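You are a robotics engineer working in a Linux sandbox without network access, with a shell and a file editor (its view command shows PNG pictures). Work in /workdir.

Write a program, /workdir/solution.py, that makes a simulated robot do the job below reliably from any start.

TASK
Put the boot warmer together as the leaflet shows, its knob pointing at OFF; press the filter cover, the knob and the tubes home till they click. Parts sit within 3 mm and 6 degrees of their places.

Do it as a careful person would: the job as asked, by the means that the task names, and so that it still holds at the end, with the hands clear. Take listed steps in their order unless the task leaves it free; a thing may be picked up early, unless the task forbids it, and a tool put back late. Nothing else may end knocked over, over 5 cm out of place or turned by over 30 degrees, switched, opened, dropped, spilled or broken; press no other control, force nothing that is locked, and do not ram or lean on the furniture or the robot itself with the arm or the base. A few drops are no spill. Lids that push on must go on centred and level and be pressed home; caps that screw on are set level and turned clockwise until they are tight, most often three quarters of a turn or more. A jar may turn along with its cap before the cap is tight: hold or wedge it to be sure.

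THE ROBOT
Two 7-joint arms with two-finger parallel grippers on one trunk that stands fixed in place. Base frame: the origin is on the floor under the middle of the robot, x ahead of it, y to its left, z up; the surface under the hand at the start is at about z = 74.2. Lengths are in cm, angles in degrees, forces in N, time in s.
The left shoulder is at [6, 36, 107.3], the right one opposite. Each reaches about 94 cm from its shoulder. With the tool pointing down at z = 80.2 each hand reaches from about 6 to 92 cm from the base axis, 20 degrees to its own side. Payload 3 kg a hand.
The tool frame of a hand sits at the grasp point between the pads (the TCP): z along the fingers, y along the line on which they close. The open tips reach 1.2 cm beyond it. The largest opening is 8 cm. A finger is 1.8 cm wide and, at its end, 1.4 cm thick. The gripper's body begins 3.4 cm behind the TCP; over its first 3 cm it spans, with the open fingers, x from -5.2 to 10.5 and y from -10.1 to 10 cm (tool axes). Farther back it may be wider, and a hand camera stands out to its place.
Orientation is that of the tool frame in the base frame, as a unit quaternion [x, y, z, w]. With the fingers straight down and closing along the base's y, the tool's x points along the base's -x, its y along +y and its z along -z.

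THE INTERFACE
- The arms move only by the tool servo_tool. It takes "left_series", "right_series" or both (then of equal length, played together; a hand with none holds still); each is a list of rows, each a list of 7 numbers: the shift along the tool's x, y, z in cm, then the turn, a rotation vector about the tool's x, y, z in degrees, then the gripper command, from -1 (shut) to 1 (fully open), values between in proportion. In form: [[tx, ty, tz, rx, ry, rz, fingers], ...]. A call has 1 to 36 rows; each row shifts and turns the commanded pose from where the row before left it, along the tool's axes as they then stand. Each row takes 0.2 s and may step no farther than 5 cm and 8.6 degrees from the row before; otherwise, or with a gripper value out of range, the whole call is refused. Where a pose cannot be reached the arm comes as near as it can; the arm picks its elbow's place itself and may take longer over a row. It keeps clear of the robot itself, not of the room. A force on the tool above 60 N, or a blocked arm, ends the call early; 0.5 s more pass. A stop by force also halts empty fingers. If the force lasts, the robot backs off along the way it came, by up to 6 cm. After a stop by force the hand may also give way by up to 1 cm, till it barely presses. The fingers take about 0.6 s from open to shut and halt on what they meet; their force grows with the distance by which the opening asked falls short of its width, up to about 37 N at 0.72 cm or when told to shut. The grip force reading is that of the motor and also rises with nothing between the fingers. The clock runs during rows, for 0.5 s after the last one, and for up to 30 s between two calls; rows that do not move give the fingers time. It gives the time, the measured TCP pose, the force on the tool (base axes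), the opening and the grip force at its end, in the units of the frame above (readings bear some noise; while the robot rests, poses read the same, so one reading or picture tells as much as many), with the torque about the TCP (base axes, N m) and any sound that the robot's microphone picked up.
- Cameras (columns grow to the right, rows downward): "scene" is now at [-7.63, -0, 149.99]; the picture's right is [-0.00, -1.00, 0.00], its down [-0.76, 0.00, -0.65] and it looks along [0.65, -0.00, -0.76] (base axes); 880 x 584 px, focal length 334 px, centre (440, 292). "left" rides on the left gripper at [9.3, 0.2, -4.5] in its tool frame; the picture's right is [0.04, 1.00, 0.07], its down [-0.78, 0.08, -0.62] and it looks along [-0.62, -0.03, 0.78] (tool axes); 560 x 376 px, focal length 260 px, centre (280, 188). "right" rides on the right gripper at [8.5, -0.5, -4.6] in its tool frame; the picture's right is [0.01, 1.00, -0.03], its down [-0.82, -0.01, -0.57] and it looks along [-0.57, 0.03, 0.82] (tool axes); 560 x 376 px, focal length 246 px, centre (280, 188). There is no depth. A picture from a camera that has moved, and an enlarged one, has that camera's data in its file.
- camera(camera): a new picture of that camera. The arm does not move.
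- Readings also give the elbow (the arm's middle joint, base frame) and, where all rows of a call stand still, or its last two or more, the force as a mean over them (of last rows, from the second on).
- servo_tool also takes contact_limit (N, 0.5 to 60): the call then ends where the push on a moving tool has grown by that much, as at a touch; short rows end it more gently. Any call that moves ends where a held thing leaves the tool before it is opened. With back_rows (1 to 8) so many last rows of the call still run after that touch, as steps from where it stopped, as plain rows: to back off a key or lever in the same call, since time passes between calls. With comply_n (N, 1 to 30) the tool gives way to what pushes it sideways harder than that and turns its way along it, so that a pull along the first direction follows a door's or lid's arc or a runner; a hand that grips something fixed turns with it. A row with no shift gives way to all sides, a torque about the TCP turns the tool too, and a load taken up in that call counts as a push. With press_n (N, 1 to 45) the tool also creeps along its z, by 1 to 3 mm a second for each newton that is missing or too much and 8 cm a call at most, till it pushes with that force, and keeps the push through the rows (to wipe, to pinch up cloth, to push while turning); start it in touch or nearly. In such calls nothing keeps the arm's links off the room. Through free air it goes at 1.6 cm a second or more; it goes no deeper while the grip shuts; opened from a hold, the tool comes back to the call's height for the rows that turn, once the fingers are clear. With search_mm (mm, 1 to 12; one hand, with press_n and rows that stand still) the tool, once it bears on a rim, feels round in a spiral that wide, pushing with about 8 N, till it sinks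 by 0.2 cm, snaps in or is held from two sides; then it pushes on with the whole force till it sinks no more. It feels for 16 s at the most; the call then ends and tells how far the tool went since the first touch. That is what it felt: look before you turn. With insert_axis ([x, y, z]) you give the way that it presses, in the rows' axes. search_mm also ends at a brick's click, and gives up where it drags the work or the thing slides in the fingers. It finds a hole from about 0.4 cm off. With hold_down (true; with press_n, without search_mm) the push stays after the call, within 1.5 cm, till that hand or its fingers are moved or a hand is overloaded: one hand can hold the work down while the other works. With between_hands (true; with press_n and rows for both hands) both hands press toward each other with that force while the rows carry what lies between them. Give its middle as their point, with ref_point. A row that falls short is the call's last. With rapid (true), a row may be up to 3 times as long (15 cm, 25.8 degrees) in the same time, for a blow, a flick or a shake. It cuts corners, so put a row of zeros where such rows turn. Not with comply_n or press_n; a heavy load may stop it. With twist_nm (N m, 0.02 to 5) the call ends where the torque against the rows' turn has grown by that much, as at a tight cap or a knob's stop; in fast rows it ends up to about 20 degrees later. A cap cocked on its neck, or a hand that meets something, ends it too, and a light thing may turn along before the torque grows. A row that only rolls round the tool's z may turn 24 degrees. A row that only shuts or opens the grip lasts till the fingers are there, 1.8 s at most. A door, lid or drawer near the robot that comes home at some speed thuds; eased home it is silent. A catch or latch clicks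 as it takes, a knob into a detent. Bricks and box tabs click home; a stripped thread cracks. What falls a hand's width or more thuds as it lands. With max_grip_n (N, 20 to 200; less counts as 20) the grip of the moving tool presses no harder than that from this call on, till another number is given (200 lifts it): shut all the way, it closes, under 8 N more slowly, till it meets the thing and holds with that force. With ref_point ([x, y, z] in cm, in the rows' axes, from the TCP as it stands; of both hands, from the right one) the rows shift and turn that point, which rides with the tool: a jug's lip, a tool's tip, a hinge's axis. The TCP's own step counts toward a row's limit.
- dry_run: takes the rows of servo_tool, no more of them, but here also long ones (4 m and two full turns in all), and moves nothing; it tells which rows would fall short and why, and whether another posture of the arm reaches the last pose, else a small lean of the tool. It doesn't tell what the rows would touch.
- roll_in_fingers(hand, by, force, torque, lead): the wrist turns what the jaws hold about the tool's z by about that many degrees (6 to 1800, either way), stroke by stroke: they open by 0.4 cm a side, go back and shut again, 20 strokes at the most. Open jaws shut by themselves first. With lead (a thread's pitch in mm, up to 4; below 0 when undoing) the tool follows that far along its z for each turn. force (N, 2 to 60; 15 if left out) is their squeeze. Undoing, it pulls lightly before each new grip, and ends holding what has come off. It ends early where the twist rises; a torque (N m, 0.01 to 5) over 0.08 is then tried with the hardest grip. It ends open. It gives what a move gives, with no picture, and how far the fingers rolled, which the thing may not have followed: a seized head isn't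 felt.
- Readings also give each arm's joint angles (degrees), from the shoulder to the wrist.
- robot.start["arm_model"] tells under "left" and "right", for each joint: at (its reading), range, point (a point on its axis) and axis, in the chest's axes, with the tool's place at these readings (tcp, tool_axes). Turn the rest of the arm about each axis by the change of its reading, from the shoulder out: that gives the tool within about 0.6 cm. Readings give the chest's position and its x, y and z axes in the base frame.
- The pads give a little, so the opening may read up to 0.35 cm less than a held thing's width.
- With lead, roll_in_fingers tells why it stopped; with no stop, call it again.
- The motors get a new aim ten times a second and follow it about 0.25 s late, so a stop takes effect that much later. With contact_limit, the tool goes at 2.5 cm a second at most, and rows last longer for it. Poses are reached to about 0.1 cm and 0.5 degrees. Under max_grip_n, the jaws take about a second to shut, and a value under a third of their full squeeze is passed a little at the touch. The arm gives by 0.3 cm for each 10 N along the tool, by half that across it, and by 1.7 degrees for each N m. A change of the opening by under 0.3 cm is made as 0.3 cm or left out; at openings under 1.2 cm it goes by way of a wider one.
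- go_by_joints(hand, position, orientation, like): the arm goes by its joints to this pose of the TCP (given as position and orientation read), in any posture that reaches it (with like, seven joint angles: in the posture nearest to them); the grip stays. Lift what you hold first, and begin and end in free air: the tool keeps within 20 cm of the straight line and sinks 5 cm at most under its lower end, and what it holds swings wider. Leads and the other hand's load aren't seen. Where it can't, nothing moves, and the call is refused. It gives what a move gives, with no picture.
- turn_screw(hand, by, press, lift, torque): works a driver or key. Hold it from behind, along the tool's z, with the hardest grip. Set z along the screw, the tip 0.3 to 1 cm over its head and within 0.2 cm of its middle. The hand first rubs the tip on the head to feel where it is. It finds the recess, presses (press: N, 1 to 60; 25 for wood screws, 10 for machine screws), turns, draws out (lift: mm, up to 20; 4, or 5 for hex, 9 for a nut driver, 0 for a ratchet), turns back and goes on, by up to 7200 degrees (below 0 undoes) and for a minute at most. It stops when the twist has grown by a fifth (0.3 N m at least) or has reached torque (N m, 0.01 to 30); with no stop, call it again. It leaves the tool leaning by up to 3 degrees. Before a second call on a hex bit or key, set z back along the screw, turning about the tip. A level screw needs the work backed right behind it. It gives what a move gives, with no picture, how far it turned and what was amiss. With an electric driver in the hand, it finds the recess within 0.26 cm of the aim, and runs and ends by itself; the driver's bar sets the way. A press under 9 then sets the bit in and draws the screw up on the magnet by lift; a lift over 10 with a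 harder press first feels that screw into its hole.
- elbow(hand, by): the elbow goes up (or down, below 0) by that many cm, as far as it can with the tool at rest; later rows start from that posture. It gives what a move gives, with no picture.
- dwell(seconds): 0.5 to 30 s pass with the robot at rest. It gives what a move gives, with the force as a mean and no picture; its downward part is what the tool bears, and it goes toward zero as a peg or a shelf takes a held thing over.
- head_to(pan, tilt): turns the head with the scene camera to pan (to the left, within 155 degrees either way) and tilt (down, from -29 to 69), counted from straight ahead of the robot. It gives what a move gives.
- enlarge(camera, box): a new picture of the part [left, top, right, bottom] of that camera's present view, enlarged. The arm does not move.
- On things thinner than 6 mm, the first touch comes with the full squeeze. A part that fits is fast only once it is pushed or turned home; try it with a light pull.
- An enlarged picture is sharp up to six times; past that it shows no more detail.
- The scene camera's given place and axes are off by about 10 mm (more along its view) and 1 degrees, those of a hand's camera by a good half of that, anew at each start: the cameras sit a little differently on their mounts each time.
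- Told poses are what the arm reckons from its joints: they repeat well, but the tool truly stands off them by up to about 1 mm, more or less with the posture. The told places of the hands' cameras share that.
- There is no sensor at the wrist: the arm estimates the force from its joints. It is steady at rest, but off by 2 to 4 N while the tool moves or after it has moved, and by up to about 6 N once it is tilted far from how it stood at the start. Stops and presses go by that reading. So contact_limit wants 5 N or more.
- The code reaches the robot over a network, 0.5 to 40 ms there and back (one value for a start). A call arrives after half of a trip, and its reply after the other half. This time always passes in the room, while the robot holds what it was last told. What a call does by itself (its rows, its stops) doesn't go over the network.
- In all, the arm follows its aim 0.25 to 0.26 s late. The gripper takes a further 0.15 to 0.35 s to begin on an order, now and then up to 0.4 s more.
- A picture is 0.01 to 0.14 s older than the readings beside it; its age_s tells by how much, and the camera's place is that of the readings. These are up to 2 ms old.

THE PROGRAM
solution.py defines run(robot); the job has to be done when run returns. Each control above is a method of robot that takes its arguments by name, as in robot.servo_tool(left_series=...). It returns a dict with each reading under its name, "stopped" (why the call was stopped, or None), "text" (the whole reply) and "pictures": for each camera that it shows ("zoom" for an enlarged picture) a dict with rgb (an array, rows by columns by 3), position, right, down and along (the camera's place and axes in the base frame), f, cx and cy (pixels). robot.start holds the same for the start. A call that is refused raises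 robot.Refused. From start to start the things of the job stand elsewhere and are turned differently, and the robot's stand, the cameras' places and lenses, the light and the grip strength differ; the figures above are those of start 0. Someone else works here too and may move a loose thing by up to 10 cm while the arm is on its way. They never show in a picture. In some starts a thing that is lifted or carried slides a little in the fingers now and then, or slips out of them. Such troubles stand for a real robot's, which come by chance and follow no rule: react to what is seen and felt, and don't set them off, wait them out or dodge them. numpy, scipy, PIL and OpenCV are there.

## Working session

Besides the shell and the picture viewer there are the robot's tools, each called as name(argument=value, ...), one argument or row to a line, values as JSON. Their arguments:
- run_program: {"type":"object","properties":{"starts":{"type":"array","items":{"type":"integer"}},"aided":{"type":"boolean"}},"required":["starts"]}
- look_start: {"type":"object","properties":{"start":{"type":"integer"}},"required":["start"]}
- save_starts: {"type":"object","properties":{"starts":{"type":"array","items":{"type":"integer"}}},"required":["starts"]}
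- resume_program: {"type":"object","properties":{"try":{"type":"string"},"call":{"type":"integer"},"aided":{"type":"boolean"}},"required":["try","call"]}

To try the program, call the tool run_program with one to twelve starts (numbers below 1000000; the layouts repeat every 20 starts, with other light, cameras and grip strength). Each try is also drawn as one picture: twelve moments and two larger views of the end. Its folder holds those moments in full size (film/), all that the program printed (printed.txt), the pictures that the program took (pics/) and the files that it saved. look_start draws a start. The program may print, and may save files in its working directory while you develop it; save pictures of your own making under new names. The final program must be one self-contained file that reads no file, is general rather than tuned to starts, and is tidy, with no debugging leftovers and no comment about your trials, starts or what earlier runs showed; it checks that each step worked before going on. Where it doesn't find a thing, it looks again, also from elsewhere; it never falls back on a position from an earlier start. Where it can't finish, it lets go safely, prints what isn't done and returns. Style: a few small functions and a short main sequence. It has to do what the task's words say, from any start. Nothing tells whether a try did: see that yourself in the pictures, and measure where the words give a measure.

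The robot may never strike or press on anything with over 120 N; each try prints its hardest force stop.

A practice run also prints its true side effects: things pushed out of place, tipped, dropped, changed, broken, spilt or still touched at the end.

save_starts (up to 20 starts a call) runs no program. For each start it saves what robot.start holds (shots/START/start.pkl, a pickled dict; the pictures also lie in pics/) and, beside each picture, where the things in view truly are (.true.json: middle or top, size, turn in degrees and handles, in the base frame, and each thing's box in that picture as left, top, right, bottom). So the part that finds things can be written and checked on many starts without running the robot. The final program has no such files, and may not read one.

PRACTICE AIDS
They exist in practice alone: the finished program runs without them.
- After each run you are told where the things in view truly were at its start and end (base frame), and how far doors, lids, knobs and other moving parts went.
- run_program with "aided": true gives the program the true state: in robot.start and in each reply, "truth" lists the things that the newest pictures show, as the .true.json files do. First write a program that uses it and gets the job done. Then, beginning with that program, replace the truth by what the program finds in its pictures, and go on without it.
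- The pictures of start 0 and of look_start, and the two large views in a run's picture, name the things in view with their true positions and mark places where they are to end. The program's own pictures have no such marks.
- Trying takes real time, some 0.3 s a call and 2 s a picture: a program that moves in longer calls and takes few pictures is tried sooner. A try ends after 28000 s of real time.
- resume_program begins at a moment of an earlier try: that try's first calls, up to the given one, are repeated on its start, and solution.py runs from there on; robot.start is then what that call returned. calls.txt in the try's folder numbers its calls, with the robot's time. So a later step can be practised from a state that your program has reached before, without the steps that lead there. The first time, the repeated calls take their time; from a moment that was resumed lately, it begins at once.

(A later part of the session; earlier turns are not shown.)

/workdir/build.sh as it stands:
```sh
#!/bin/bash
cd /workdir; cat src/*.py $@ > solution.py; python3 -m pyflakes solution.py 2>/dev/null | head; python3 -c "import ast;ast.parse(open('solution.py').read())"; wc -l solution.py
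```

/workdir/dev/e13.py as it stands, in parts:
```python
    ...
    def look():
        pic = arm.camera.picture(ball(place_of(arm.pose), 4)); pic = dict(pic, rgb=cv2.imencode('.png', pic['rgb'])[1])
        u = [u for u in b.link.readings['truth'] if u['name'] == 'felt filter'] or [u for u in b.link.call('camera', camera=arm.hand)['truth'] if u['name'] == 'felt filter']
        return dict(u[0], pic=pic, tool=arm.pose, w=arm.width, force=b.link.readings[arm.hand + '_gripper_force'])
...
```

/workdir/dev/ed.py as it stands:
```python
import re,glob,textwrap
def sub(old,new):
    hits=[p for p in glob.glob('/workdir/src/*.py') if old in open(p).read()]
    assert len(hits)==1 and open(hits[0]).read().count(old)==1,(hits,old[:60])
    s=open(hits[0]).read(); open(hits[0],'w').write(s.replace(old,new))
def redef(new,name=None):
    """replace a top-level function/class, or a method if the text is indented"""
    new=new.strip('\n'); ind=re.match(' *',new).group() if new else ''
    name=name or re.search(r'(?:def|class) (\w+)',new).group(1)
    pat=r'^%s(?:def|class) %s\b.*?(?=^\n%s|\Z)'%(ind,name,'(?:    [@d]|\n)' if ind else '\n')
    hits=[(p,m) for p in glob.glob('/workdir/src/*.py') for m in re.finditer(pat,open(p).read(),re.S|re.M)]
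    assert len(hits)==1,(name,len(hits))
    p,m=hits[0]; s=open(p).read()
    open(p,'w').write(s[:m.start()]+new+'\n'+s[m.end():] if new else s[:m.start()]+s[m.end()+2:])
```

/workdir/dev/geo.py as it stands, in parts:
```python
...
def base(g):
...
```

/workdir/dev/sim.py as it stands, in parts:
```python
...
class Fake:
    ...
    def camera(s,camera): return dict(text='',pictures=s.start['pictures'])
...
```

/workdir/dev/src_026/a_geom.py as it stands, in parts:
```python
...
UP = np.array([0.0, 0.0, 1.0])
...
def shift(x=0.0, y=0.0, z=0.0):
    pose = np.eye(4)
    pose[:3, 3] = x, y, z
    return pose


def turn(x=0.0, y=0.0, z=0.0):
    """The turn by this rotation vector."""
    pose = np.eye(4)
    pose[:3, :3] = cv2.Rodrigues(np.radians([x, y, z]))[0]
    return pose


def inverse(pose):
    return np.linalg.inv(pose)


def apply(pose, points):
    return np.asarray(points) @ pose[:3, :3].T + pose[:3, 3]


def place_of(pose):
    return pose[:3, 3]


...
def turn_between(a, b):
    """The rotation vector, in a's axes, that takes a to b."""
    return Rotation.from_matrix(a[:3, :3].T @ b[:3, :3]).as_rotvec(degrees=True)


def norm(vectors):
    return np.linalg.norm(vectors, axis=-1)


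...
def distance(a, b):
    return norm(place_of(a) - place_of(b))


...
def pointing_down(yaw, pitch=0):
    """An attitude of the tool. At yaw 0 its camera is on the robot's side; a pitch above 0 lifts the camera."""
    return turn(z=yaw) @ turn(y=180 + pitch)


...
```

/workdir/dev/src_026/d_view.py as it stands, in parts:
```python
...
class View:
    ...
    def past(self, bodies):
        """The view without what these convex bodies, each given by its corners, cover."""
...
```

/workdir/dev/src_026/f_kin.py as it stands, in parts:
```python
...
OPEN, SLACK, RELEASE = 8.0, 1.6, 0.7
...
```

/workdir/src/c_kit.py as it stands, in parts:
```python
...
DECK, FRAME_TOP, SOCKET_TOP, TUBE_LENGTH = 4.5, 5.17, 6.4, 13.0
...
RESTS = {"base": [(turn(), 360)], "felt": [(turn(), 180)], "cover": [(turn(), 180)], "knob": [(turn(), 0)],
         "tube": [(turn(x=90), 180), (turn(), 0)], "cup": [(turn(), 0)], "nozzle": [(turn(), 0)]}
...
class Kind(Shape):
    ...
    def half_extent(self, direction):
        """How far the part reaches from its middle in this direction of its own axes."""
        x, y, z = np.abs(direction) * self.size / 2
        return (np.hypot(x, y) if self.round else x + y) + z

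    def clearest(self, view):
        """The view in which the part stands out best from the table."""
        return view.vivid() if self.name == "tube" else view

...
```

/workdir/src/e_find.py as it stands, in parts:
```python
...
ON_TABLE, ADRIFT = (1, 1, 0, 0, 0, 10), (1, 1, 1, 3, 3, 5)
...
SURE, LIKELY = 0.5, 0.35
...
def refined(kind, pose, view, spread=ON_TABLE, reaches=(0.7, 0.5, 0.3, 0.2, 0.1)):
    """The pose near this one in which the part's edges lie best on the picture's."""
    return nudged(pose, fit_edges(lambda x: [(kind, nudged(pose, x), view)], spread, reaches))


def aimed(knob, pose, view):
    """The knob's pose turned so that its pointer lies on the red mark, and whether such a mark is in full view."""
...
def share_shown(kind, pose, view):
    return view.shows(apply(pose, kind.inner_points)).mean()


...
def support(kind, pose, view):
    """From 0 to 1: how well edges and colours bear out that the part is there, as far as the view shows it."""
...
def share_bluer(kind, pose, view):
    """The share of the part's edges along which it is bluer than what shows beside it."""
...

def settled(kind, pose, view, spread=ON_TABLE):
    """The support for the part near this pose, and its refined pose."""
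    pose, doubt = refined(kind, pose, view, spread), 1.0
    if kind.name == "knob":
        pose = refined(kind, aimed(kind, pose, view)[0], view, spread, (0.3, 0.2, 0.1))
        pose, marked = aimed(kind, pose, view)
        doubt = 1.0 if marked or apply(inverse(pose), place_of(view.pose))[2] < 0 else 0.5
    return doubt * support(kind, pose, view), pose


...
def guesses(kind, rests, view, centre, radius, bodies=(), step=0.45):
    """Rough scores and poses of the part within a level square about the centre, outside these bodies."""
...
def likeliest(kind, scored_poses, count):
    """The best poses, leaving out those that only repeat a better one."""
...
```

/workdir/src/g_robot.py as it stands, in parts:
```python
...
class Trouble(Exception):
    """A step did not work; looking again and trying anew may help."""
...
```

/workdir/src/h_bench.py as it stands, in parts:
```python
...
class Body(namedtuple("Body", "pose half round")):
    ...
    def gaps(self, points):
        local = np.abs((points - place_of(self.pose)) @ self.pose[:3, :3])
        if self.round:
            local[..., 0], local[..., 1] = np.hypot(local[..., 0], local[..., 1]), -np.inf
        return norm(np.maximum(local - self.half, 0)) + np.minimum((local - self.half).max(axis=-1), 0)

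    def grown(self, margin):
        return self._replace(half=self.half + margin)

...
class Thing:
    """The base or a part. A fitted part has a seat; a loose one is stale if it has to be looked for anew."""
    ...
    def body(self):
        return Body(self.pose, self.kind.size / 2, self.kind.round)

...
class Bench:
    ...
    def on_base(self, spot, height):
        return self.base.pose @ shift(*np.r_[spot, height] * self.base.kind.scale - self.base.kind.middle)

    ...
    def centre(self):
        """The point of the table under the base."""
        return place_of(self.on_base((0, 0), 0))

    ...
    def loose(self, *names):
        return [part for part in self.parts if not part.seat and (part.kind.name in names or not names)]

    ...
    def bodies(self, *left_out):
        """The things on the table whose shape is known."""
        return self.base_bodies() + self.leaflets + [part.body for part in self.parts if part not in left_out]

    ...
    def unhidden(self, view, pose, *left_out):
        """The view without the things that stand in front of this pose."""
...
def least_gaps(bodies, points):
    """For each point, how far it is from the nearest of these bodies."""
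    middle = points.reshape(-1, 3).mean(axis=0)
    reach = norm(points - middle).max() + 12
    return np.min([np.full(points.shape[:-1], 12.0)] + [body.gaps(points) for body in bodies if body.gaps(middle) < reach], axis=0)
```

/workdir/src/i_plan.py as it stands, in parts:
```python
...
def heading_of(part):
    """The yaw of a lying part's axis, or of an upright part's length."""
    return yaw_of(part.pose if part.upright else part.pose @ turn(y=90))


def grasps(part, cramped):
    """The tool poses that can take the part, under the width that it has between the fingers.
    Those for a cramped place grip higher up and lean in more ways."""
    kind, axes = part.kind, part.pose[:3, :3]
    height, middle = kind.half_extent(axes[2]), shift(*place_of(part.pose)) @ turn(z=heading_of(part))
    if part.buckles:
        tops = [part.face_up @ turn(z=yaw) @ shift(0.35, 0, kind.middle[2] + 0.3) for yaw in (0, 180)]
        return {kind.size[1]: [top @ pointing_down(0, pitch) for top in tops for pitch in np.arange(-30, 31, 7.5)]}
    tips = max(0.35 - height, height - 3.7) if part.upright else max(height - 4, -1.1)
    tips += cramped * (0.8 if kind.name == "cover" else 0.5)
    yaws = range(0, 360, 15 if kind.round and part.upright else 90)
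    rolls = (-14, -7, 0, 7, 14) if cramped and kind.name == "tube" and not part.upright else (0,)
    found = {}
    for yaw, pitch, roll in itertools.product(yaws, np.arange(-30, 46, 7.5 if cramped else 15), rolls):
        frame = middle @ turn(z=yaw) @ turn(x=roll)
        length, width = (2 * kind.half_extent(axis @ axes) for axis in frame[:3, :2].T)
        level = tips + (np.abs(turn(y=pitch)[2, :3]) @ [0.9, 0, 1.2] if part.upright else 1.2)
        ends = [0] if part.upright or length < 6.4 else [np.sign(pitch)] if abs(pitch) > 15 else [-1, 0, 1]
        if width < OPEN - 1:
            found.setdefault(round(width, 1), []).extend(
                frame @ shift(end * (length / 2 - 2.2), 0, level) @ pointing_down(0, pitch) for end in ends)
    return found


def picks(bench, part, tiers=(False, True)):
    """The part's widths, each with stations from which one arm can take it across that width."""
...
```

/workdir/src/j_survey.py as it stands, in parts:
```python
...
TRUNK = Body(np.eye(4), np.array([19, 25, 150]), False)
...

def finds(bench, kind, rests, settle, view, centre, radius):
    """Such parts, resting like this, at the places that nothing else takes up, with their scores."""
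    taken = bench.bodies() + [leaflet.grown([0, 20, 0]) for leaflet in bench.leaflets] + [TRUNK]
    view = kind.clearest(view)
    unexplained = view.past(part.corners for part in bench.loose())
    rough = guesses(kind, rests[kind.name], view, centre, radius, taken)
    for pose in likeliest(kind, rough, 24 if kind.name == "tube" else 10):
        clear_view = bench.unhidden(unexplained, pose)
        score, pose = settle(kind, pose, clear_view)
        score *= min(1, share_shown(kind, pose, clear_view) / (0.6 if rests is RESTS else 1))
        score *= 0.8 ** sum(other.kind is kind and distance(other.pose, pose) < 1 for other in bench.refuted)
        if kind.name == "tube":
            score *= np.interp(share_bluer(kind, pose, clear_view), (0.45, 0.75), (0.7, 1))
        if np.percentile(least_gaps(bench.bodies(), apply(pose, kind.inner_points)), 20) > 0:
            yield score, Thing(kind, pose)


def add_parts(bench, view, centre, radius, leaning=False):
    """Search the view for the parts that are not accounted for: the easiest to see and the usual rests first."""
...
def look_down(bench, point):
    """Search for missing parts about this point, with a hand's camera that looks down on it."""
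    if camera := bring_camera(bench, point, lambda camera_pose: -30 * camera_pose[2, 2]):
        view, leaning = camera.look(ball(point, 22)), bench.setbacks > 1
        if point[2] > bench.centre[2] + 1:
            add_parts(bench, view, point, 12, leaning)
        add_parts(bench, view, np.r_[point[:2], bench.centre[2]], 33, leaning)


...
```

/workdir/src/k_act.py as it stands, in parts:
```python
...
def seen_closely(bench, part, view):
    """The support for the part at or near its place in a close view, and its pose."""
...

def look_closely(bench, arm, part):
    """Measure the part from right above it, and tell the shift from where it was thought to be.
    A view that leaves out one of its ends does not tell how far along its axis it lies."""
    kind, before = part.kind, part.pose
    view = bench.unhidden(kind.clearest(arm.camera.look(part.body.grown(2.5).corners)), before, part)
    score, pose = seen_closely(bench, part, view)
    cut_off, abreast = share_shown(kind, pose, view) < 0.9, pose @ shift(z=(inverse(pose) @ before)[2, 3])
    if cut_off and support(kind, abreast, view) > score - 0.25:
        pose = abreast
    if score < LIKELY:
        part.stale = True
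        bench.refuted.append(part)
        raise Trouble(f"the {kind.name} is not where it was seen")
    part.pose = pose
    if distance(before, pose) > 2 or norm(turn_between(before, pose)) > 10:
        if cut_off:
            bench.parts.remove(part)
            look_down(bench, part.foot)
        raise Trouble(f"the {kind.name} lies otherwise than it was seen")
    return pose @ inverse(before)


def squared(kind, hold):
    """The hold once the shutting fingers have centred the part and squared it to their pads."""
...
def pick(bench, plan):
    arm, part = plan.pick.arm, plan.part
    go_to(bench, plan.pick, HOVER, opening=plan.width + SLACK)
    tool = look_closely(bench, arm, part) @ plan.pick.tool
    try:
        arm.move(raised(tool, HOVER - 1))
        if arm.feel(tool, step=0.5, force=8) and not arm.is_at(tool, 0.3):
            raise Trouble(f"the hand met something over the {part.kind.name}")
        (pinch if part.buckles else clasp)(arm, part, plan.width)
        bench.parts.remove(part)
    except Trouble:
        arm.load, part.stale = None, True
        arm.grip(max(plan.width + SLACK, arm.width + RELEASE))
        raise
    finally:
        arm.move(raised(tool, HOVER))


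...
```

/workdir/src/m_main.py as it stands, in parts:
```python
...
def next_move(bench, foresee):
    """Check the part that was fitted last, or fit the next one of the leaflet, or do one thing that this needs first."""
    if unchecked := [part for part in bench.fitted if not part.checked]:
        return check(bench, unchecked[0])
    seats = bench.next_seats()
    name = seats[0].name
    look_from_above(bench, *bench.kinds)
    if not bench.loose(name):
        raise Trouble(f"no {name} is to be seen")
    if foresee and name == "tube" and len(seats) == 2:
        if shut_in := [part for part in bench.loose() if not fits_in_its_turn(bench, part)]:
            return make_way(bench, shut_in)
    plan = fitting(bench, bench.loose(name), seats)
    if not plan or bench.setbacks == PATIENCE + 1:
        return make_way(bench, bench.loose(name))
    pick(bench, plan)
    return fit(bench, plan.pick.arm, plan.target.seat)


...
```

View /tmp/v.png

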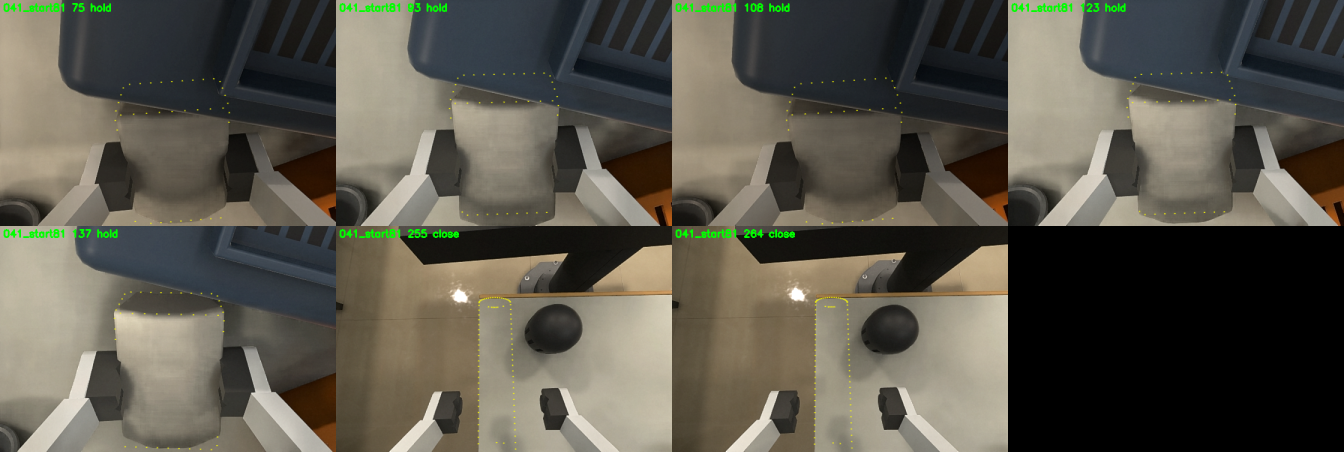

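```bash
cd /workdir/dev && python3 - <<'EOF'
from ed import *
redef('''
def settled(kind, pose, view, spread=ON_TABLE):
    """The support for the part near this pose, and its refined pose."""
    pose, marked = refined(kind, pose, view, spread), True
    if kind.name == "knob" and apply(inverse(pose), place_of(view.pose))[2] > 0:
        pose = refined(kind, aimed(kind, pose, view)[0], view, spread, (0.3, 0.2, 0.1))
        pose, marked = aimed(kind, pose, view)
    return support(kind, pose, view) * (1 if marked else 0.5), pose
''')
redef('''
def look_closely(bench, arm, part):
    """Measure the part from right above it, and tell the shift from where it was thought to be.
    A view that leaves out one of its ends does not tell how far along its axis it lies."""
    kind, before = part.kind, part.pose
    view = bench.unhidden(kind.clearest(arm.camera.look(part.body.grown(2.5).corners)), before, part)
    score, pose = seen_closely(bench, part, view)
    cut_off, abreast = share_shown(kind, pose, view) < 0.9, pose @ shift(z=(inverse(pose) @ before)[2, 3])
    if cut_off and support(kind, abreast, view) > score - 0.25:
        pose = abreast
    if score > LIKELY and distance(before, pose) < 2 and norm(turn_between(before, pose)) < 10:
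        part.pose = pose
        return pose @ inverse(before)
    bench.refuted.append(copy.copy(part))
    if score <= LIKELY:
        part.stale = True
    elif cut_off:
        bench.parts.remove(part)
        look_down(bench, Thing(kind, pose).foot)
    else:
        part.pose = pose
    raise Trouble(f"the {kind.name} does not lie as it was seen")
''')
sub('''        arm.load, part.stale = None, True
''','''        arm.load, part.stale = None, True
        bench.refuted += [part] * (arm.width < 1)
''')
sub('''    if not bench.loose(name):
        raise''','''    if not bench.loose(name):
        bench.refuted.clear()
        raise''')
redef('''
def finds(bench, kind, rests, settle, view, centre, radius):
    """Such parts, resting like this at the centre's height, where nothing else takes up the room, with their scores."""
    taken = bench.bodies() + [leaflet.grown([0, 20, 0]) for leaflet in bench.leaflets] + [TRUNK]
    view = kind.clearest(view)
    unexplained = view.past(part.corners for part in bench.loose())
    rough = guesses(kind, rests[kind.name], view, centre, radius, taken)
    for pose in likeliest(kind, rough, 24 if kind.name == "tube" else 10):
        clear_view = bench.unhidden(unexplained, pose)
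        score, pose = settle(kind, pose, clear_view)
        score *= min(1, share_shown(kind, pose, clear_view) / (0.6 if rests is RESTS else 1))
        score *= 0.8 ** sum(other.kind is kind and distance(other.pose, pose) < 2 for other in bench.refuted)
        if kind.name == "tube":
            score *= np.interp(share_bluer(kind, pose, clear_view), (0.45, 0.75), (0.7, 1))
        borne = centre[2] < bench.centre[2] + 1 or bench.base.body.grown(10 * UP).gaps(place_of(pose)) < 0
        if borne and np.percentile(least_gaps(bench.bodies(), apply(pose, kind.inner_points)), 20) > 0:
            yield score, Thing(kind, pose)
''')
sub('''            add_parts(bench, view, point, 12, leaning)
''','''            for height in (DECK, SOCKET_TOP):
                add_parts(bench, view, place_of(bench.on_base((0, 0), height)), 12, leaning)
''')
redef('''
def grasps(part, cramped):
    """The tool poses that can take the part, under the width that it has between the fingers.
    Those for a cramped place grip higher up and lean in more ways."""
    kind, axes = part.kind, part.pose[:3, :3]
    if part.buckles:
        tops = [part.face_up @ turn(z=yaw) @ shift(0.35, 0, kind.middle[2] + 0.3) for yaw in (0, 180)]
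        return {kind.size[1]: [top @ pointing_down(0, pitch) for top in tops for pitch in np.arange(-30, 31, 7.5)]}
    height, middle = kind.half_extent(axes[2]), shift(*place_of(part.pose)) @ turn(z=heading_of(part))
    tips = max(0.35 - height, height - 3.7) if part.upright else max(height * kind.flat - 4, -1.1)
    tips += cramped * (0.8 if kind.name == "cover" else 0.5)
    yaws = range(0, 360, 15 if kind.round and part.upright else 90)
    rolls = (-14, -7, 0, 7, 14) if cramped and kind.round and not part.upright else (0,)
    found = {}
    for yaw, pitch, roll in itertools.product(yaws, np.arange(-30, 46, 7.5 if cramped else 15), rolls):
        frame = middle @ turn(z=yaw) @ turn(x=roll)
        width, lengthwise = 2 * kind.half_extent(frame[:3, 1] @ axes), round(frame[:3, 0] @ axes[:, 2])
        level = tips + (np.abs(turn(y=pitch)[2, :3]) @ [0.9, 0, 1.2] if part.upright else 1.2)
        to_end = axes[:, 2] * lengthwise * max(kind.middle[2] - 2.2, 0)
        ends = [0] if part.upright or not to_end.any() else [np.sign(pitch)] if abs(pitch) > 15 else [-1, 0, 1]
        if width < OPEN - 1:
            found.setdefault(round(width, 1), []).extend(
                shift(*end * to_end) @ frame @ shift(z=level) @ pointing_down(0, pitch) for end in ends)
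    return found
''')
sub('''    rolls = (-14, -7, 0, 7, 14) if cramped and kind.round and not part.upright else (0,)''','''    rolls = (-14, -7, 0, 7, 14) if cramped and not (kind.flat or part.upright) else (0,)''')
EOF
cd .. && ./build.sh; cd dev; cat par.sh; time ./par.sh t6.py 2>&1 | cut -c1-200
```

```text
1964 solution.py
#!/bin/bash
# run a script on all 20 layouts on two processors
export OMP_NUM_THREADS=1 OPENBLAS_NUM_THREADS=1
cd /workdir/dev; python3 $1 0 1 2 3 4 5 6 7 8 9 > /tmp/o1.txt 2>&1 & 
cd /workdir/dev; python3 $1 10 11 12 13 14 15 16 17 18 19 > /tmp/o2.txt 2>&1; wait; cat /tmp/o1.txt /tmp/o2.txt
0 feL2/8 coR4/0 knL4/0 noL2/15(moved [58.5 32. ]->[78.1 -3.7] t0) tuR8/45 tuL15/33 cuR2/0 cuL2/0 noR0/0 noR2/15 [23s max 10]
1 feL1/0 coR6/30 knL4/0 tuR8/45 tuL8/30 cuL2/0 cuR2/0 noL0/0 noL4/30 [11s max 6]
2 feR1/0 coR6/0 knR4/0 cuR4/0(moved [ 74.6 -24. ]->[54.   3.2] t0) PUSHl[-0.8 -4.4]c2 tuL13/16(moved [75.8 -0.2]->[72.  -0.8] t90) tuR8/30 tuL10/15 cuR2/0 cuR2/0 noR0/0 noR0/0 [35s max 9]
3 feL3/15 coR4/0 knR4/0 cuR5/15(moved [ 80.8 -25.4]->[ 48.4 -18.6] t0) noR1/0(moved [ 81.  -12.4]->[62.4  5.4] t0) tuR8/45 tuL11/15 cuR2/0 cuR2/0 noR0/0 noR0/0 [24s max 7]
4 tuL0/0(moved [69.5 10.6]->[ 48.6 -18.6] t0) feL4/23 coR4/0 knR6/30 tuL0/0 tuL8/45 cuR2/0 cuR2/0 noR0/0 noL0/0 [12s max 6]
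5 feR1/0 coR3/0 knR4/0 tuR8/45 tuL13/0 cuR2/0 cuR2/0 noL0/0 noL2/15 [20s max 14]
6 feR1/0 coR3/0 knR7/0 tuR11/20(moved [81.6 -8.5]->[53.6  6.2] t90) tuL9/30 tuR9/30 cuR2/0 cuL3/15 noR0/0 noR1/0 [16s max 6]
7 feL5/30 coL4/0 knR4/0 tuL8/45 tuR8/45 cuL2/0 cuR3/15 noR0/0 noR1/0 [14s max 8]
8 feL2/0 coL4/0 knR4/0 PUSHl[-3.  -0.1]c4 PUSHl[ 0.1 -4.5]c2 tuR11/26(moved [79.1  4.3]->[48.8 -3.2] t90) tuL8/30 tuL10/15 cuL2/0 cuL3/15 noL0/0 noR0/0 [52s max 25]
9 feR1/0 coL4/0 knR3/0 tuR8/45 tuR8/45 cuL2/0 cuL2/0 noL0/0 noL0/0 [12s max 7]
10 feR1/0 coL6/30 knL4/0 tuR0/0 tuR8/45 cuR2/0 cuL2/0 noL0/0 noR0/0 [12s max 7]
11 feR1/0 coL4/15 knR4/0 tuR8/45 tuL11/15 cuR2/0 cuR3/15 noR0/0 noL0/0 [10s max 6]
12 noL0/0(moved [55.9 34.9]->[49.4  2.9] t0) feL2/0 coR6/15 knL3/0 tuR10/20(moved [83.3  4.7]->[47.4 28.9] t90) tuL8/45 tuL15/17 cuL2/0 cuR2/0 noL0/0 noL0/0 [36s max 13]
13 feL3/7 coR4/0 knL3/0 noL0/0(moved [74.8  6.5]->[46.7 -8.7] t0) tuR9/30 tuL10/15 cuR2/0 cuL2/0 noL0/0 noL0/0 [24s max 9]
14 feL1/0 coR8/30 knL4/15 PUSHr[-2.9  0.6]c3 tuR9/16(moved [ 74.8 -15.5]->[58.3 26.4] t90) tuR1/0 tuL9/30 cuL2/0 cuL2/0 noR0/0 noR0/0 [28s max 9]
15 feL1/0 PUSHl[-1.6 -2.5]c1 coL7/7 knR10/45(moved [ 25.4 -40. ]->[ 54.  -40.7] t0) knR4/15 tuL0/0 tuL8/30 cuR3/15 cuL3/0 noL0/0 noL0/0 [15s max 7]
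16 feR1/0 coR4/0 knR3/0 tuR8/45 tuR9/45 cuL3/0 cuR3/15 noL0/0 noR0/0 [13s max 7]
17 feL2/15 coR6/0 knR12/30 PUSHl[ 0.1 -7. ]c3 tuL12/33(moved [66.7 -0.3]->[61.6 33.2] t90) tuL9/30 tuL10/15 cuR2/0 cuR2/0 noL0/0 noR0/0 [29s max 11]
18 noR0/0(moved [ 60.  -26.3]->[41.2 12.2] t0) feR0/0 noL1/0(moved [72.2 11.6]->[ 57.2 -21.8] t0) coL9/22 knL4/0 tuR8/45 tuR8/45 cuR2/0 cuL2/0 noR0/0 noR0/0 [14s max 6]
19 feL1/0 coL4/15 knL5/15 cuR8/7(moved [ 74.3 -16.8]->[60.1 15. ] t0) tuR8/45 tuR9/30 cuR2/0 cuR2/0 noR0/0 noR0/0 [20s max 8]
real	3m43.611s
user	7m2.502s
sys	0m1.058s
```

```bash
cd /workdir && ./build.sh dev/debug.py
```

```text
2079 solution.py
```

run_program(
  starts=[102,103,106,108,110,114,117,118,109,112,111,135],
  aided=true,
)

```text
start 102: the program ran to its end; ended at 887 s after 336 calls; force stops 0; side effects: none; picture: runs/042_start102/film.png
truly, at the start (base frame, cm): boot warmer base middle [62.0, -18.8, 78.1], turned -109.0 degrees; felt filter middle [54.0, 6.2, 75.3], turned -147.0 degrees; drip cup middle [56.2, -41.7, 75.3], turned 75.0 degrees; nozzle middle [65.3, 10.6, 78.0], turned -53.0 degrees; drip cup middle [74.6, -24.0, 75.3], turned -8.0 degrees; nozzle middle [45.4, -9.4, 78.0], turned 17.0 degrees; filter cover middle [43.3, -18.0, 75.6], turned -92.0 degrees; timer knob middle [73.0, -36.9, 75.3], turned 93.0 degrees; air tube middle [76.5, 3.6, 76.2], turned -8.0 degrees; air tube middle [45.5, -39.5, 76.2], turned 124.0 degrees; worn sole brush middle [63.7, 23.3, 76.6], turned -93.0 degrees; leaflet middle [89.5, -25.3, 88.3], turned -95.0 degrees
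truly, at the end (base frame, cm): boot warmer base middle [63.6, -16.2, 78.1], turned -98.0 degrees; felt filter middle [60.6, -11.4, 80.4], turned -98.0 degrees; drip cup middle [66.2, -22.8, 82.6], turned 81.0 degrees; nozzle middle [66.2, -22.7, 96.3], turned -83.0 degrees; drip cup middle [67.9, -10.7, 82.6], turned -7.0 degrees; nozzle middle [67.9, -10.7, 96.3], turned -8.0 degrees; filter cover middle [60.5, -11.3, 80.7], turned -98.0 degrees; timer knob middle [59.0, -20.5, 80.5], turned -98.0 degrees; air tube middle [66.2, -22.8, 87.0], turned -173.0 degrees; air tube middle [67.9, -10.7, 87.0], turned -68.0 degrees; thumb nut middle [50.2, 44.4, 78.0], turned -95.0 degrees; boot scraper middle [60.3, 43.4, 79.4], turned -95.0 degrees
truly, parts that move: light switch rocker turns from -7 (shut) to 7 (open) degrees: 7 at the start, 7 to 7 on the way, 7 at the end
The boot warmer is put together.
real 832 s, cpu 116

start 103: the program ran to its end; ended at 881 s after 336 calls; force stops 0; side effects: none; picture: runs/042_start103/film.png
truly, at the start (base frame, cm): boot warmer base middle [66.4, -16.6, 77.0], turned -93.0 degrees; felt filter middle [63.1, 7.5, 74.2], turned -130.0 degrees; drip cup middle [48.5, -38.6, 74.1], turned 119.0 degrees; nozzle middle [57.3, 16.5, 76.9], turned -128.0 degrees; drip cup middle [80.8, -25.4, 74.1], turned 111.0 degrees; nozzle middle [81.0, -12.4, 76.9], turned 53.0 degrees; filter cover middle [50.1, -16.1, 74.4], turned -161.0 degrees; timer knob middle [51.8, -5.9, 74.2], turned 132.0 degrees; air tube middle [77.1, 11.1, 75.1], turned 54.0 degrees; air tube middle [70.3, -38.9, 75.1], turned 21.0 degrees; thumb nut middle [55.8, 44.7, 76.7], turned -98.0 degrees; boot scraper middle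 [65.4, 43.2, 78.0], turned -98.0 degrees; new sole brush middle [65.4, 43.2, 76.1], turned -98.0 degrees
truly, at the end (base frame, cm): boot warmer base middle [66.4, -16.6, 77.0], turned -93.0 degrees; felt filter middle [62.9, -11.9, 79.4], turned -93.0 degrees; drip cup middle [70.4, -10.6, 81.5], turned -168.0 degrees; nozzle middle [70.3, -10.5, 95.5], turned -164.0 degrees; drip cup middle [69.7, -23.0, 81.5], turned 101.0 degrees; nozzle middle [69.7, -23.0, 95.5], turned 94.0 degrees; filter cover middle [62.9, -11.9, 79.6], turned -92.0 degrees; timer knob middle [62.2, -21.4, 79.4], turned -93.0 degrees; air tube middle [69.7, -22.9, 86.0], turned -177.0 degrees; air tube middle [70.3, -10.6, 86.0], turned -93.0 degrees; thumb nut middle [55.8, 44.7, 76.7], turned -98.0 degrees
truly, parts that move: light switch rocker turns from -7 (shut) to 7 (open) degrees: 7 at the start, 7 to 7 on the way, 7 at the end
The boot warmer is put together.
real 849 s, cpu 115

start 106: the program ran to its end; ended at 823 s after 323 calls; force stops 0; side effects: none; picture: runs/042_start106/film.png
truly, at the start (base frame, cm): boot warmer base middle [65.6, -13.8, 76.7], turned -79.0 degrees; felt filter middle [52.4, 1.4, 74.0], turned -59.0 degrees; drip cup middle [82.3, 11.1, 74.0], turned -63.0 degrees; nozzle middle [64.2, 2.9, 76.7], turned -158.0 degrees; drip cup middle [72.1, -44.9, 74.0], turned -111.0 degrees; nozzle middle [48.1, -30.5, 76.7], turned -119.0 degrees; filter cover middle [63.1, -42.2, 74.3], turned 111.0 degrees; timer knob middle [82.8, -25.9, 74.0], turned 25.0 degrees; air tube middle [81.6, -8.5, 74.9], turned -17.0 degrees; air tube middle [66.4, -31.3, 74.9], turned -104.0 degrees; worn sole brush middle [70.9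, 22.1, 75.2], turned -70.0 degrees; thumb nut middle [55.6, 34.5, 76.5], turned -68.0 degrees; boot scraper middle [64.5, 38.0, 77.8], turned -68.0 degrees; new sole brush middle [64.5, 38.0, 76.0], turned -68.0 degrees; thumb nut middle [73.5, 41.6, 76.5], turned -68.0 degrees
truly, at the end (base frame, cm): boot warmer base middle [59.3, -12.9, 76.7], turned -81.0 degrees; felt filter middle [54.9, -9.1, 79.1], turned -81.0 degrees; drip cup middle [63.7, -18.2, 81.2], turned -97.0 degrees; nozzle middle [61.7, -6.3, 94.9], turned 165.0 degrees; drip cup middle [61.8, -6.4, 81.2], turned -67.0 degrees; nozzle middle [63.7, -18.3, 94.9], turned -125.0 degrees; filter cover middle [54.9, -9.2, 79.4], turned 99.0 degrees; timer knob middle [56.2, -18.4, 79.1], turned -82.0 degrees; air tube middle [63.7, -18.3, 85.6], turned 174.0 degrees; air tube middle [61.7, -6.4, 85.6], turned -66.0 degrees
truly, parts that move: light switch rocker turns from -7 (shut) to 7 (open) degrees: 7 at the start, 7 to 7 on the way, 7 at the end
The boot warmer is put together.
real 812 s, cpu 112

start 108: the program ran to its end; ended at 801 s after 298 calls; force stops 0; side effects: none; picture: runs/042_start108/film.png
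truly, at the start (base frame, cm): boot warmer base middle [66.8, 10.8, 77.3], turned -88.0 degrees; felt filter middle [51.6, 25.7, 74.5], turned -101.0 degrees; drip cup middle [78.2, 27.7, 74.4], turned 38.0 degrees; nozzle middle [53.4, 16.5, 77.2], turned 136.0 degrees; drip cup middle [51.2, -18.1, 74.4], turned 115.0 degrees; nozzle middle [76.4, -18.6, 77.2], turned -161.0 degrees; filter cover middle [49.0, -4.4, 74.7], turned 0.0 degrees; timer knob middle [67.5, -11.0, 74.5], turned 110.0 degrees; air tube middle [73.8, 37.6, 75.4], turned 75.0 degrees; air tube middle [81.4, 8.2, 75.4], turned -178.0 degrees; worn sole brush middle [57.2, 46.8, 75.6], turned -86.0 degrees; thumb nut middle [56.3, 67.2, 77.0], turned -97.0 degrees; boot scraper middle [65.9, 66.1, 78.3], turned -97.0 degrees; new sole brush middle [65.9, 66.1, 76.4], turned -97.0 degrees
truly, at the end (base frame, cm): boot warmer base middle [63.6, 2.9, 77.3], turned -87.0 degrees; felt filter middle [59.6, 7.2, 79.7], turned -87.0 degrees; drip cup middle [67.6, -3.1, 81.8], turned 25.0 degrees; nozzle middle [67.6, -3.1, 95.8], turned 138.0 degrees; drip cup middle [66.9, 9.3, 81.8], turned 96.0 degrees; nozzle middle [66.8, 9.3, 95.8], turned -132.0 degrees; filter cover middle [59.6, 7.1, 79.9], turned -87.0 degrees; timer knob middle [59.9, -2.3, 79.7], turned -87.0 degrees; air tube middle [66.9, 9.3, 86.3], turned -117.0 degrees; air tube middle [67.6, -3.1, 86.3], turned 106.0 degrees; worn sole brush middle [57.2, 46.8, 75.6], turned -86.0 degrees
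The boot warmer is put together.
real 819 s, cpu 115

start 110: the program ran to its end; ended at 662 s after 246 calls; force stops 0; side effects: none; picture: runs/042_start110/film.png
truly, at the start (base frame, cm): boot warmer base middle [58.7, 2.0, 78.9], turned -81.0 degrees; felt filter middle [43.7, 14.3, 75.9], turned -158.0 degrees; drip cup middle [62.9, -24.3, 75.8], turned -117.0 degrees; nozzle middle [65.1, 21.7, 78.8], turned 94.0 degrees; drip cup middle [38.1, -23.0, 75.8], turned 81.0 degrees; nozzle middle [41.9, 4.7, 78.8], turned 89.0 degrees; filter cover middle [53.7, 20.5, 76.2], turned -73.0 degrees; timer knob middle [49.2, -18.0, 75.9], turned -71.0 degrees; air tube middle [48.8, 31.5, 76.9], turned -83.0 degrees; air tube middle [62.5, -17.0, 82.9], turned 38.0 degrees; worn sole brush middle [60.0, 41.3, 77.0], turned -102.0 degrees; leaflet middle [86.0, -2.7, 88.3], turned -84.0 degrees; boot scraper middle [63.1, 58.3, 79.7], turned -93.0 degrees; thumb nut middle [53.5, 58.9, 78.3], turned -93.0 degrees; new sole brush middle [63.1, 58.3, 77.8], turned -93.0 degrees; thumb nut middle [72.7, 57.8, 78.3], turned -93.0 degrees
truly, at the end (base frame, cm): boot warmer base middle [59.0, 2.0, 78.9], turned -81.0 degrees; felt filter middle [54.3, 6.2, 81.4], turned -82.0 degrees; drip cup middle [63.7, -4.0, 83.7], turned -122.0 degrees; nozzle middle [61.8, 9.0, 98.5], turned 88.0 degrees; drip cup middle [61.8, 9.0, 83.7], turned 129.0 degrees; nozzle middle [63.8, -4.0, 98.5], turned 136.0 degrees; filter cover middle [54.3, 6.1, 81.7], turned 99.0 degrees; timer knob middle [55.6, -3.9, 81.4], turned -81.0 degrees; air tube middle [61.8, 9.0, 88.4], turned -52.0 degrees; air tube middle [63.8, -3.9, 88.4], turned 57.0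 degrees; thumb nut middle [53.5, 58.9, 78.3], turned -93.0 degrees; boot scraper middle [63.1, 58.3, 79.7], turned -93.0 degrees
The boot warmer is put together.
real 733 s, cpu 94

start 114: the program ran to its end; ended at 727 s after 266 calls; force stops 0; side effects: none; picture: runs/042_start114/film.png
truly, at the start (base frame, cm): boot warmer base middle [64.3, 2.4, 78.1], turned -76.0 degrees; felt filter middle [58.6, 21.4, 75.3], turned -32.0 degrees; drip cup middle [45.8, -24.8, 75.3], turned -117.0 degrees; nozzle middle [49.1, 14.0, 78.1], turned 50.0 degrees; drip cup middle [43.4, -8.5, 75.3], turned 163.0 degrees; nozzle middle [64.1, -18.5, 78.1], turned -19.0 degrees; filter cover middle [55.8, -16.0, 75.6], turned -90.0 degrees; timer knob middle [68.9, 20.0, 75.3], turned 104.0 degrees; air tube middle [77.9, -1.7, 81.9], turned -18.0 degrees; air tube middle [77.1, -16.1, 76.2], turned 0.0 degrees; leaflet middle [92.1, 3.8, 87.7], turned -92.0 degrees; worn sole brush middle [56.8, 41.3, 76.6], turned -91.0 degrees
truly, at the end (base frame, cm): boot warmer base middle [64.4, 2.5, 78.1], turned -76.0 degrees; felt filter middle [59.6, 5.9, 80.5], turned -76.0 degrees; drip cup middle [69.4, -2.6, 82.7], turned -107.0 degrees; nozzle middle [69.4, -2.6, 96.6], turned 5.0 degrees; drip cup middle [66.2, 9.4, 82.7], turned -146.0 degrees; nozzle middle [66.4, 9.4, 96.6], turned 131.0 degrees; filter cover middle [59.6, 5.9, 80.8], turned -76.0 degrees; timer knob middle [61.7, -3.3, 80.6], turned -76.0 degrees; air tube middle [69.4, -2.6, 87.1], turned -2.0 degrees; air tube middle [66.3, 9.4, 87.1], turned -93.0 degrees; thumb nut middle [46.1, 59.6, 78.0], turned -85.0 degrees; boot scraper middle [56.2, 60.4, 79.4], turned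 -85.0 degrees; new sole brush middle [56.2, 60.4, 77.4], turned -85.0 degrees; worn sole brush middle [56.8, 41.3, 76.6], turned -91.0 degrees
truly, parts that move: light switch rocker turns from -7 (shut) to 7 (open) degrees: 7 at the start, 7 to 7 on the way, 7 at the end
The boot warmer is put together.
real 738 s, cpu 113

start 117: the program ran to its end; ended at 846 s after 306 calls; force stops 0; side effects: none; picture: runs/042_start117/film.png
truly, at the start (base frame, cm): boot warmer base middle [51.6, 5.2, 76.8], turned -81.0 degrees; felt filter middle [40.5, -14.9, 74.1], turned 78.0 degrees; drip cup middle [64.2, -14.4, 74.1], turned -124.0 degrees; nozzle middle [39.3, 24.8, 76.7], turned -176.0 degrees; drip cup middle [54.6, -10.7, 74.1], turned -109.0 degrees; nozzle middle [40.0, -6.4, 76.7], turned -148.0 degrees; filter cover middle [37.8, 6.1, 74.3], turned -41.0 degrees; timer knob middle [32.1, 34.5, 74.1], turned 75.0 degrees; air tube middle [52.0, 27.4, 75.0], turned -143.0 degrees; air tube middle [66.6, 6.2, 75.0], turned 1.0 degrees; worn sole brush middle [39.7, 41.7, 75.4], turned -100.0 degrees; leaflet middle [82.3, 18.0, 86.9], turned -91.0 degrees; boot scraper middle [47.0, 60.9, 78.1], turned -80.0 degrees; thumb nut middle [56.9, 62.6, 76.8], turned -80.0 degrees; new sole brush middle [47.0, 60.9, 76.2], turned -80.0 degrees; thumb nut middle [37.2, 59.3, 76.8], turned -80.0 degrees
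truly, at the end (base frame, cm): boot warmer base middle [51.6, 5.2, 76.8], turned -81.0 degrees; felt filter middle [47.3, 8.9, 79.1], turned 99.0 degrees; drip cup middle [56.0, -0.2, 81.2], turned -115.0 degrees; nozzle middle [54.0, 11.7, 94.7], turned 177.0 degrees; drip cup middle [54.0, 11.7, 81.2], turned -117.0 degrees; nozzle middle [56.0, -0.2, 94.7], turned -120.0 degrees; filter cover middle [47.2, 8.9, 79.4], turned -80.0 degrees; timer knob middle [48.5, -0.2, 79.1], turned -81.0 degrees; air tube middle [54.0, 11.7, 85.5], turned 93.0 degrees; air tube middle [56.0, -0.1, 85.5], turned -175.0 degrees; thumb nut middle [37.2, 59.3, 76.8], turned -80.0 degrees; boot scraper middle [47.0, 60.9, 78.1], turned -80.0 degrees; worn sole brush middle [39.7, 41.7, 75.4], turned -100.0 degrees; new sole brush middle [47.0, 60.9, 76.2], turned -80.0 degrees; thumb nut middle [56.9, 62.6, 76.8], turned -80.0 degrees
The boot warmer is put together.
real 845 s, cpu 135

start 118: the program ran to its end; ended at 754 s after 279 calls; force stops 0; side effects: none; picture: runs/042_start118/film.png
truly, at the start (base frame, cm): boot warmer base middle [57.2, 0.2, 77.9], turned -99.0 degrees; felt filter middle [61.6, -18.7, 74.9], turned -97.0 degrees; drip cup middle [70.4, -24.6, 74.9], turned -31.0 degrees; nozzle middle [72.2, 11.6, 77.8], turned 151.0 degrees; drip cup middle [40.2, -0.5, 74.9], turned 81.0 degrees; nozzle middle [60.0, -26.3, 77.8], turned -31.0 degrees; filter cover middle [67.9, 18.9, 75.2], turned -15.0 degrees; timer knob middle [45.1, -24.8, 74.9], turned -59.0 degrees; air tube middle [48.2, 21.2, 75.9], turned -114.0 degrees; air tube middle [39.9, -15.2, 75.9], turned -33.0 degrees; worn sole brush middle [59.2, 38.6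, 76.1], turned -86.0 degrees; thumb nut middle [57.8, 56.3, 77.4], turned -92.0 degrees; leaflet middle [87.0, -3.0, 86.5], turned -91.0 degrees; boot scraper middle [48.1, 56.6, 78.7], turned -92.0 degrees; new sole brush middle [48.1, 56.6, 76.8], turned -92.0 degrees; thumb nut middle [38.4, 57.0, 77.4], turned -92.0 degrees
truly, at the end (base frame, cm): boot warmer base middle [57.1, 0.3, 77.9], turned -101.0 degrees; felt filter middle [54.1, 5.7, 80.4], turned -101.0 degrees; drip cup middle [59.5, -6.9, 82.7], turned 0.0 degrees; nozzle middle [62.0, 6.0, 97.5], turned -176.0 degrees; drip cup middle [62.0, 6.0, 82.7], turned 43.0 degrees; nozzle middle [59.6, -6.9, 97.5], turned -53.0 degrees; filter cover middle [54.0, 5.7, 80.7], turned -100.0 degrees; timer knob middle [51.9, -4.1, 80.4], turned -99.0 degrees; air tube middle [62.0, 6.0, 87.4], turned -86.0 degrees; air tube middle [59.6, -6.9, 87.4], turned -88.0 degrees; thumb nut middle [38.4, 57.0, 77.4], turned -92.0 degrees; boot scraper middle [48.1, 56.6, 78.7], turned -92.0 degrees; new sole brush middle [48.1, 56.6, 76.8], turned -92.0 degrees; thumb nut middle [57.8, 56.3, 77.4], turned -92.0 degrees
truly, parts that move: light switch rocker turns from -7 (shut) to 7 (open) degrees: 7 at the start, 7 to 7 on the way, 7 at the end
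The boot warmer is put together.
real 777 s, cpu 103

start 109: the program ran to its end; ended at 696 s after 261 calls; force stops 0; side effects: none; picture: runs/042_start109/film.png
truly, at the start (base frame, cm): boot warmer base middle [57.1, -9.2, 77.5], turned 6.0 degrees; felt filter middle [48.0, 14.3, 74.8], turned 111.0 degrees; drip cup middle [59.9, 5.6, 74.7], turned 51.0 degrees; nozzle middle [70.5, 18.4, 77.4], turned -91.0 degrees; drip cup middle [38.1, -10.5, 74.7], turned -94.0 degrees; nozzle middle [38.0, -19.8, 77.4], turned 52.0 degrees; filter cover middle [46.1, 3.0, 75.0], turned 43.0 degrees; timer knob middle [60.6, -34.1, 74.8], turned -140.0 degrees; air tube middle [49.5, 22.7, 75.6], turned 177.0 degrees; air tube middle [44.7, -27.9, 75.6], turned -1.0 degrees; worn sole brush middle [59.0, 31.3, 76.0], turned -92.0 degrees; thumb nut middle [61.4, 47.8, 77.4], turned -105.0 degrees; boot scraper middle [51.9, 50.3, 78.7], turned -105.0 degrees; new sole brush middle [51.9, 50.3, 76.8], turned -105.0 degrees; thumb nut middle [42.3, 52.8, 77.4], turned -105.0 degrees; leaflet middle [84.8, 50.9, 88.1], turned -91.0 degrees
truly, at the end (base frame, cm): boot warmer base middle [57.1, -9.2, 77.5], turned 6.0 degrees; felt filter middle [53.1, -13.4, 79.9], turned 6.0 degrees; drip cup middle [50.7, -6.2, 82.0], turned 6.0 degrees; nozzle middle [50.6, -6.3, 95.8], turned -128.0 degrees; drip cup middle [62.8, -5.0, 82.0], turned -25.0 degrees; nozzle middle [62.8, -5.0, 95.8], turned 120.0 degrees; filter cover middle [53.1, -13.4, 80.2], turned 6.0 degrees; timer knob middle [62.5, -12.6, 79.9], turned 4.0 degrees; air tube middle [62.9, -5.0, 86.4], turned -84.0 degrees; air tube middle [50.7, -6.3, 86.4], turned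 -84.0 degrees; thumb nut middle [42.3, 52.8, 77.4], turned -105.0 degrees; boot scraper middle [51.9, 50.3, 78.7], turned -105.0 degrees; new sole brush middle [51.9, 50.3, 76.8], turned -105.0 degrees; thumb nut middle [61.4, 47.8, 77.4], turned -105.0 degrees
truly, parts that move: light switch rocker turns from -7 (shut) to 7 (open) degrees: 7 at the start, 7 to 7 on the way, 7 at the end
The boot warmer is put together.
real 745 s, cpu 110

start 112: the program ran to its end; ended at 750 s after 278 calls; force stops 0; side effects: none; picture: runs/042_start112/film.png
truly, at the start (base frame, cm): boot warmer base middle [65.4, 14.9, 77.5], turned -95.0 degrees; felt filter middle [46.0, 35.6, 74.9], turned -101.0 degrees; drip cup middle [63.4, -13.2, 74.8], turned 150.0 degrees; nozzle middle [55.9, 34.9, 77.5], turned -94.0 degrees; drip cup middle [50.6, -9.4, 74.8], turned -80.0 degrees; nozzle middle [63.9, -2.2, 77.5], turned -18.0 degrees; filter cover middle [81.8, -7.7, 75.1], turned 157.0 degrees; timer knob middle [72.0, 33.6, 74.9], turned -173.0 degrees; air tube middle [71.9, 39.6, 75.7], turned -82.0 degrees; air tube middle [83.3, 4.7, 75.7], turned 169.0 degrees; worn sole brush middle [63.4, 50.4, 76.1], turned -87.0 degrees
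truly, at the end (base frame, cm): boot warmer base middle [58.0, 19.4, 77.5], turned -95.0 degrees; felt filter middle [54.9, 24.0, 79.8], turned -95.0 degrees; drip cup middle [61.9, 24.9, 81.8], turned 137.0 degrees; nozzle middle [62.0, 24.9, 95.0], turned -50.0 degrees; drip cup middle [60.9, 13.3, 81.8], turned -38.0 degrees; nozzle middle [60.9, 13.3, 95.0], turned 6.0 degrees; filter cover middle [54.9, 23.9, 80.0], turned 85.0 degrees; timer knob middle [53.9, 15.1, 79.8], turned -95.0 degrees; air tube middle [62.0, 24.9, 86.0], turned 69.0 degrees; air tube middle [60.9, 13.3, 86.0], turned -95.0 degrees; thumb nut middle [46.5, 64.2, 77.4], turned -85.0 degrees; boot scraper middle [56.1, 65.1, 78.7], turned -85.0 degrees; new sole brush middle [56.1, 65.1, 76.9], turned -85.0 degrees
truly, parts that move: light switch rocker turns from -7 (shut) to 7 (open) degrees: 7 at the start, 7 to 7 on the way, 7 at the end
The boot warmer is put together.
real 786 s, cpu 119

start 111: the program ran to its end; ended at 676 s after 252 calls; force stops 0; side effects: none; picture: runs/042_start111/film.png
truly, at the start (base frame, cm): boot warmer base middle [66.8, 5.0, 77.9], turned -165.0 degrees; felt filter middle [59.4, -25.5, 75.3], turned -159.0 degrees; drip cup middle [55.4, 18.6, 75.2], turned -115.0 degrees; nozzle middle [46.9, 13.9, 77.8], turned 34.0 degrees; drip cup middle [75.8, -11.0, 75.2], turned 9.0 degrees; nozzle middle [67.9, -29.9, 77.8], turned -136.0 degrees; filter cover middle [58.8, -8.8, 75.5], turned -9.0 degrees; timer knob middle [58.0, -33.4, 75.3], turned -2.0 degrees; air tube middle [72.8, 21.2, 76.1], turned 61.0 degrees; air tube middle [79.1, -26.4, 76.1], turned -174.0 degrees; worn sole brush middle [56.2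, 30.1, 76.5], turned -76.0 degrees; boot scraper middle [52.6, 50.1, 79.1], turned -87.0 degrees; thumb nut middle [43.1, 49.5, 77.8], turned -87.0 degrees; new sole brush middle [52.6, 50.1, 77.2], turned -87.0 degrees; thumb nut middle [62.1, 50.6, 77.8], turned -87.0 degrees
truly, at the end (base frame, cm): boot warmer base middle [66.7, 4.9, 77.9], turned -165.0 degrees; felt filter middle [69.9, 9.4, 80.2], turned -165.0 degrees; drip cup middle [61.9, 0.1, 82.2], turned -114.0 degrees; nozzle middle [73.2, 3.2, 95.4], turned 63.0 degrees; drip cup middle [73.2, 3.1, 82.2], turned -29.0 degrees; nozzle middle [61.9, 0.1, 95.4], turned -106.0 degrees; filter cover middle [69.9, 9.5, 80.4], turned 15.0 degrees; timer knob middle [61.2, 7.3, 80.2], turned -164.0 degrees; air tube middle [73.2, 3.1, 86.4], turned 89.0 degrees; air tube middle [61.9, 0.1, 86.4], turned -76.0 degrees; thumb nut middle [43.1, 49.5, 77.8], turned -87.0 degrees; boot scraper middle [52.6, 50.1, 79.1], turned -87.0 degrees; new sole brush middle [52.6, 50.1, 77.2], turned -87.0 degrees; thumb nut middle [62.1, 50.6, 77.8], turned -87.0 degrees
truly, parts that move: light switch rocker turns from -7 (shut) to 7 (open) degrees: 7 at the start, 7 to 7 on the way, 7 at the end
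The boot warmer is put together.
real 681 s, cpu 88

start 135: the program ran to its end; ended at 807 s after 295 calls; force stops 0; side effects: none; picture: runs/042_start135/film.png
truly, at the start (base frame, cm): boot warmer base middle [48.0, -14.7, 78.0], turned -17.0 degrees; felt filter middle [30.5, 3.3, 75.0], turned -45.0 degrees; drip cup middle [48.5, 13.0, 75.0], turned 69.0 degrees; nozzle middle [44.4, 0.8, 77.9], turned 59.0 degrees; drip cup middle [39.9, -34.9, 75.0], turned -80.0 degrees; nozzle middle [33.4, -26.7, 77.9], turned -142.0 degrees; filter cover middle [29.2, -13.3, 75.3], turned 58.0 degrees; timer knob middle [25.4, -40.0, 75.0], turned 71.0 degrees; air tube middle [61.3, 9.0, 76.0], turned 130.0 degrees; air tube middle [46.7, -27.1, 82.0], turned 26.0 degrees; worn sole brush middle [52.7, 22.5, 76.2], turned -87.0 degrees; thumb nut middle [59.2, 38.4, 77.5], turned -97.0 degrees; leaflet middle [81.2, 38.9, 88.3], turned -96.0 degrees; boot scraper middle [49.5, 39.6, 78.9], turned -97.0 degrees; leaflet middle [79.1, -21.2, 88.3], turned -94.0 degrees; new sole brush middle [49.5, 39.6, 77.0], turned -97.0 degrees
truly, at the end (base frame, cm): boot warmer base middle [48.0, -14.7, 78.0], turned -17.0 degrees; felt filter middle [42.4, -17.2, 80.5], turned -17.0 degrees; drip cup middle [55.3, -13.0, 82.8], turned 18.0 degrees; nozzle middle [42.9, -9.2, 97.5], turned 60.0 degrees; drip cup middle [42.8, -9.2, 82.8], turned -129.0 degrees; nozzle middle [55.3, -12.9, 97.5], turned -50.0 degrees; filter cover middle [42.3, -17.2, 80.8], turned -16.0 degrees; timer knob middle [51.8, -20.3, 80.5], turned -17.0 degrees; air tube middle [55.3, -13.0, 87.5], turned 66.0 degrees; air tube middle [42.8, -9.2, 87.5],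 turned 33.0 degrees; thumb nut middle [39.7, 40.7, 77.5], turned -97.0 degrees; boot scraper middle [49.5, 39.6, 78.9], turned -97.0 degrees; new sole brush middle [49.5, 39.6, 77.0], turned -97.0 degrees
The boot warmer is put together.
real 791 s, cpu 110
```

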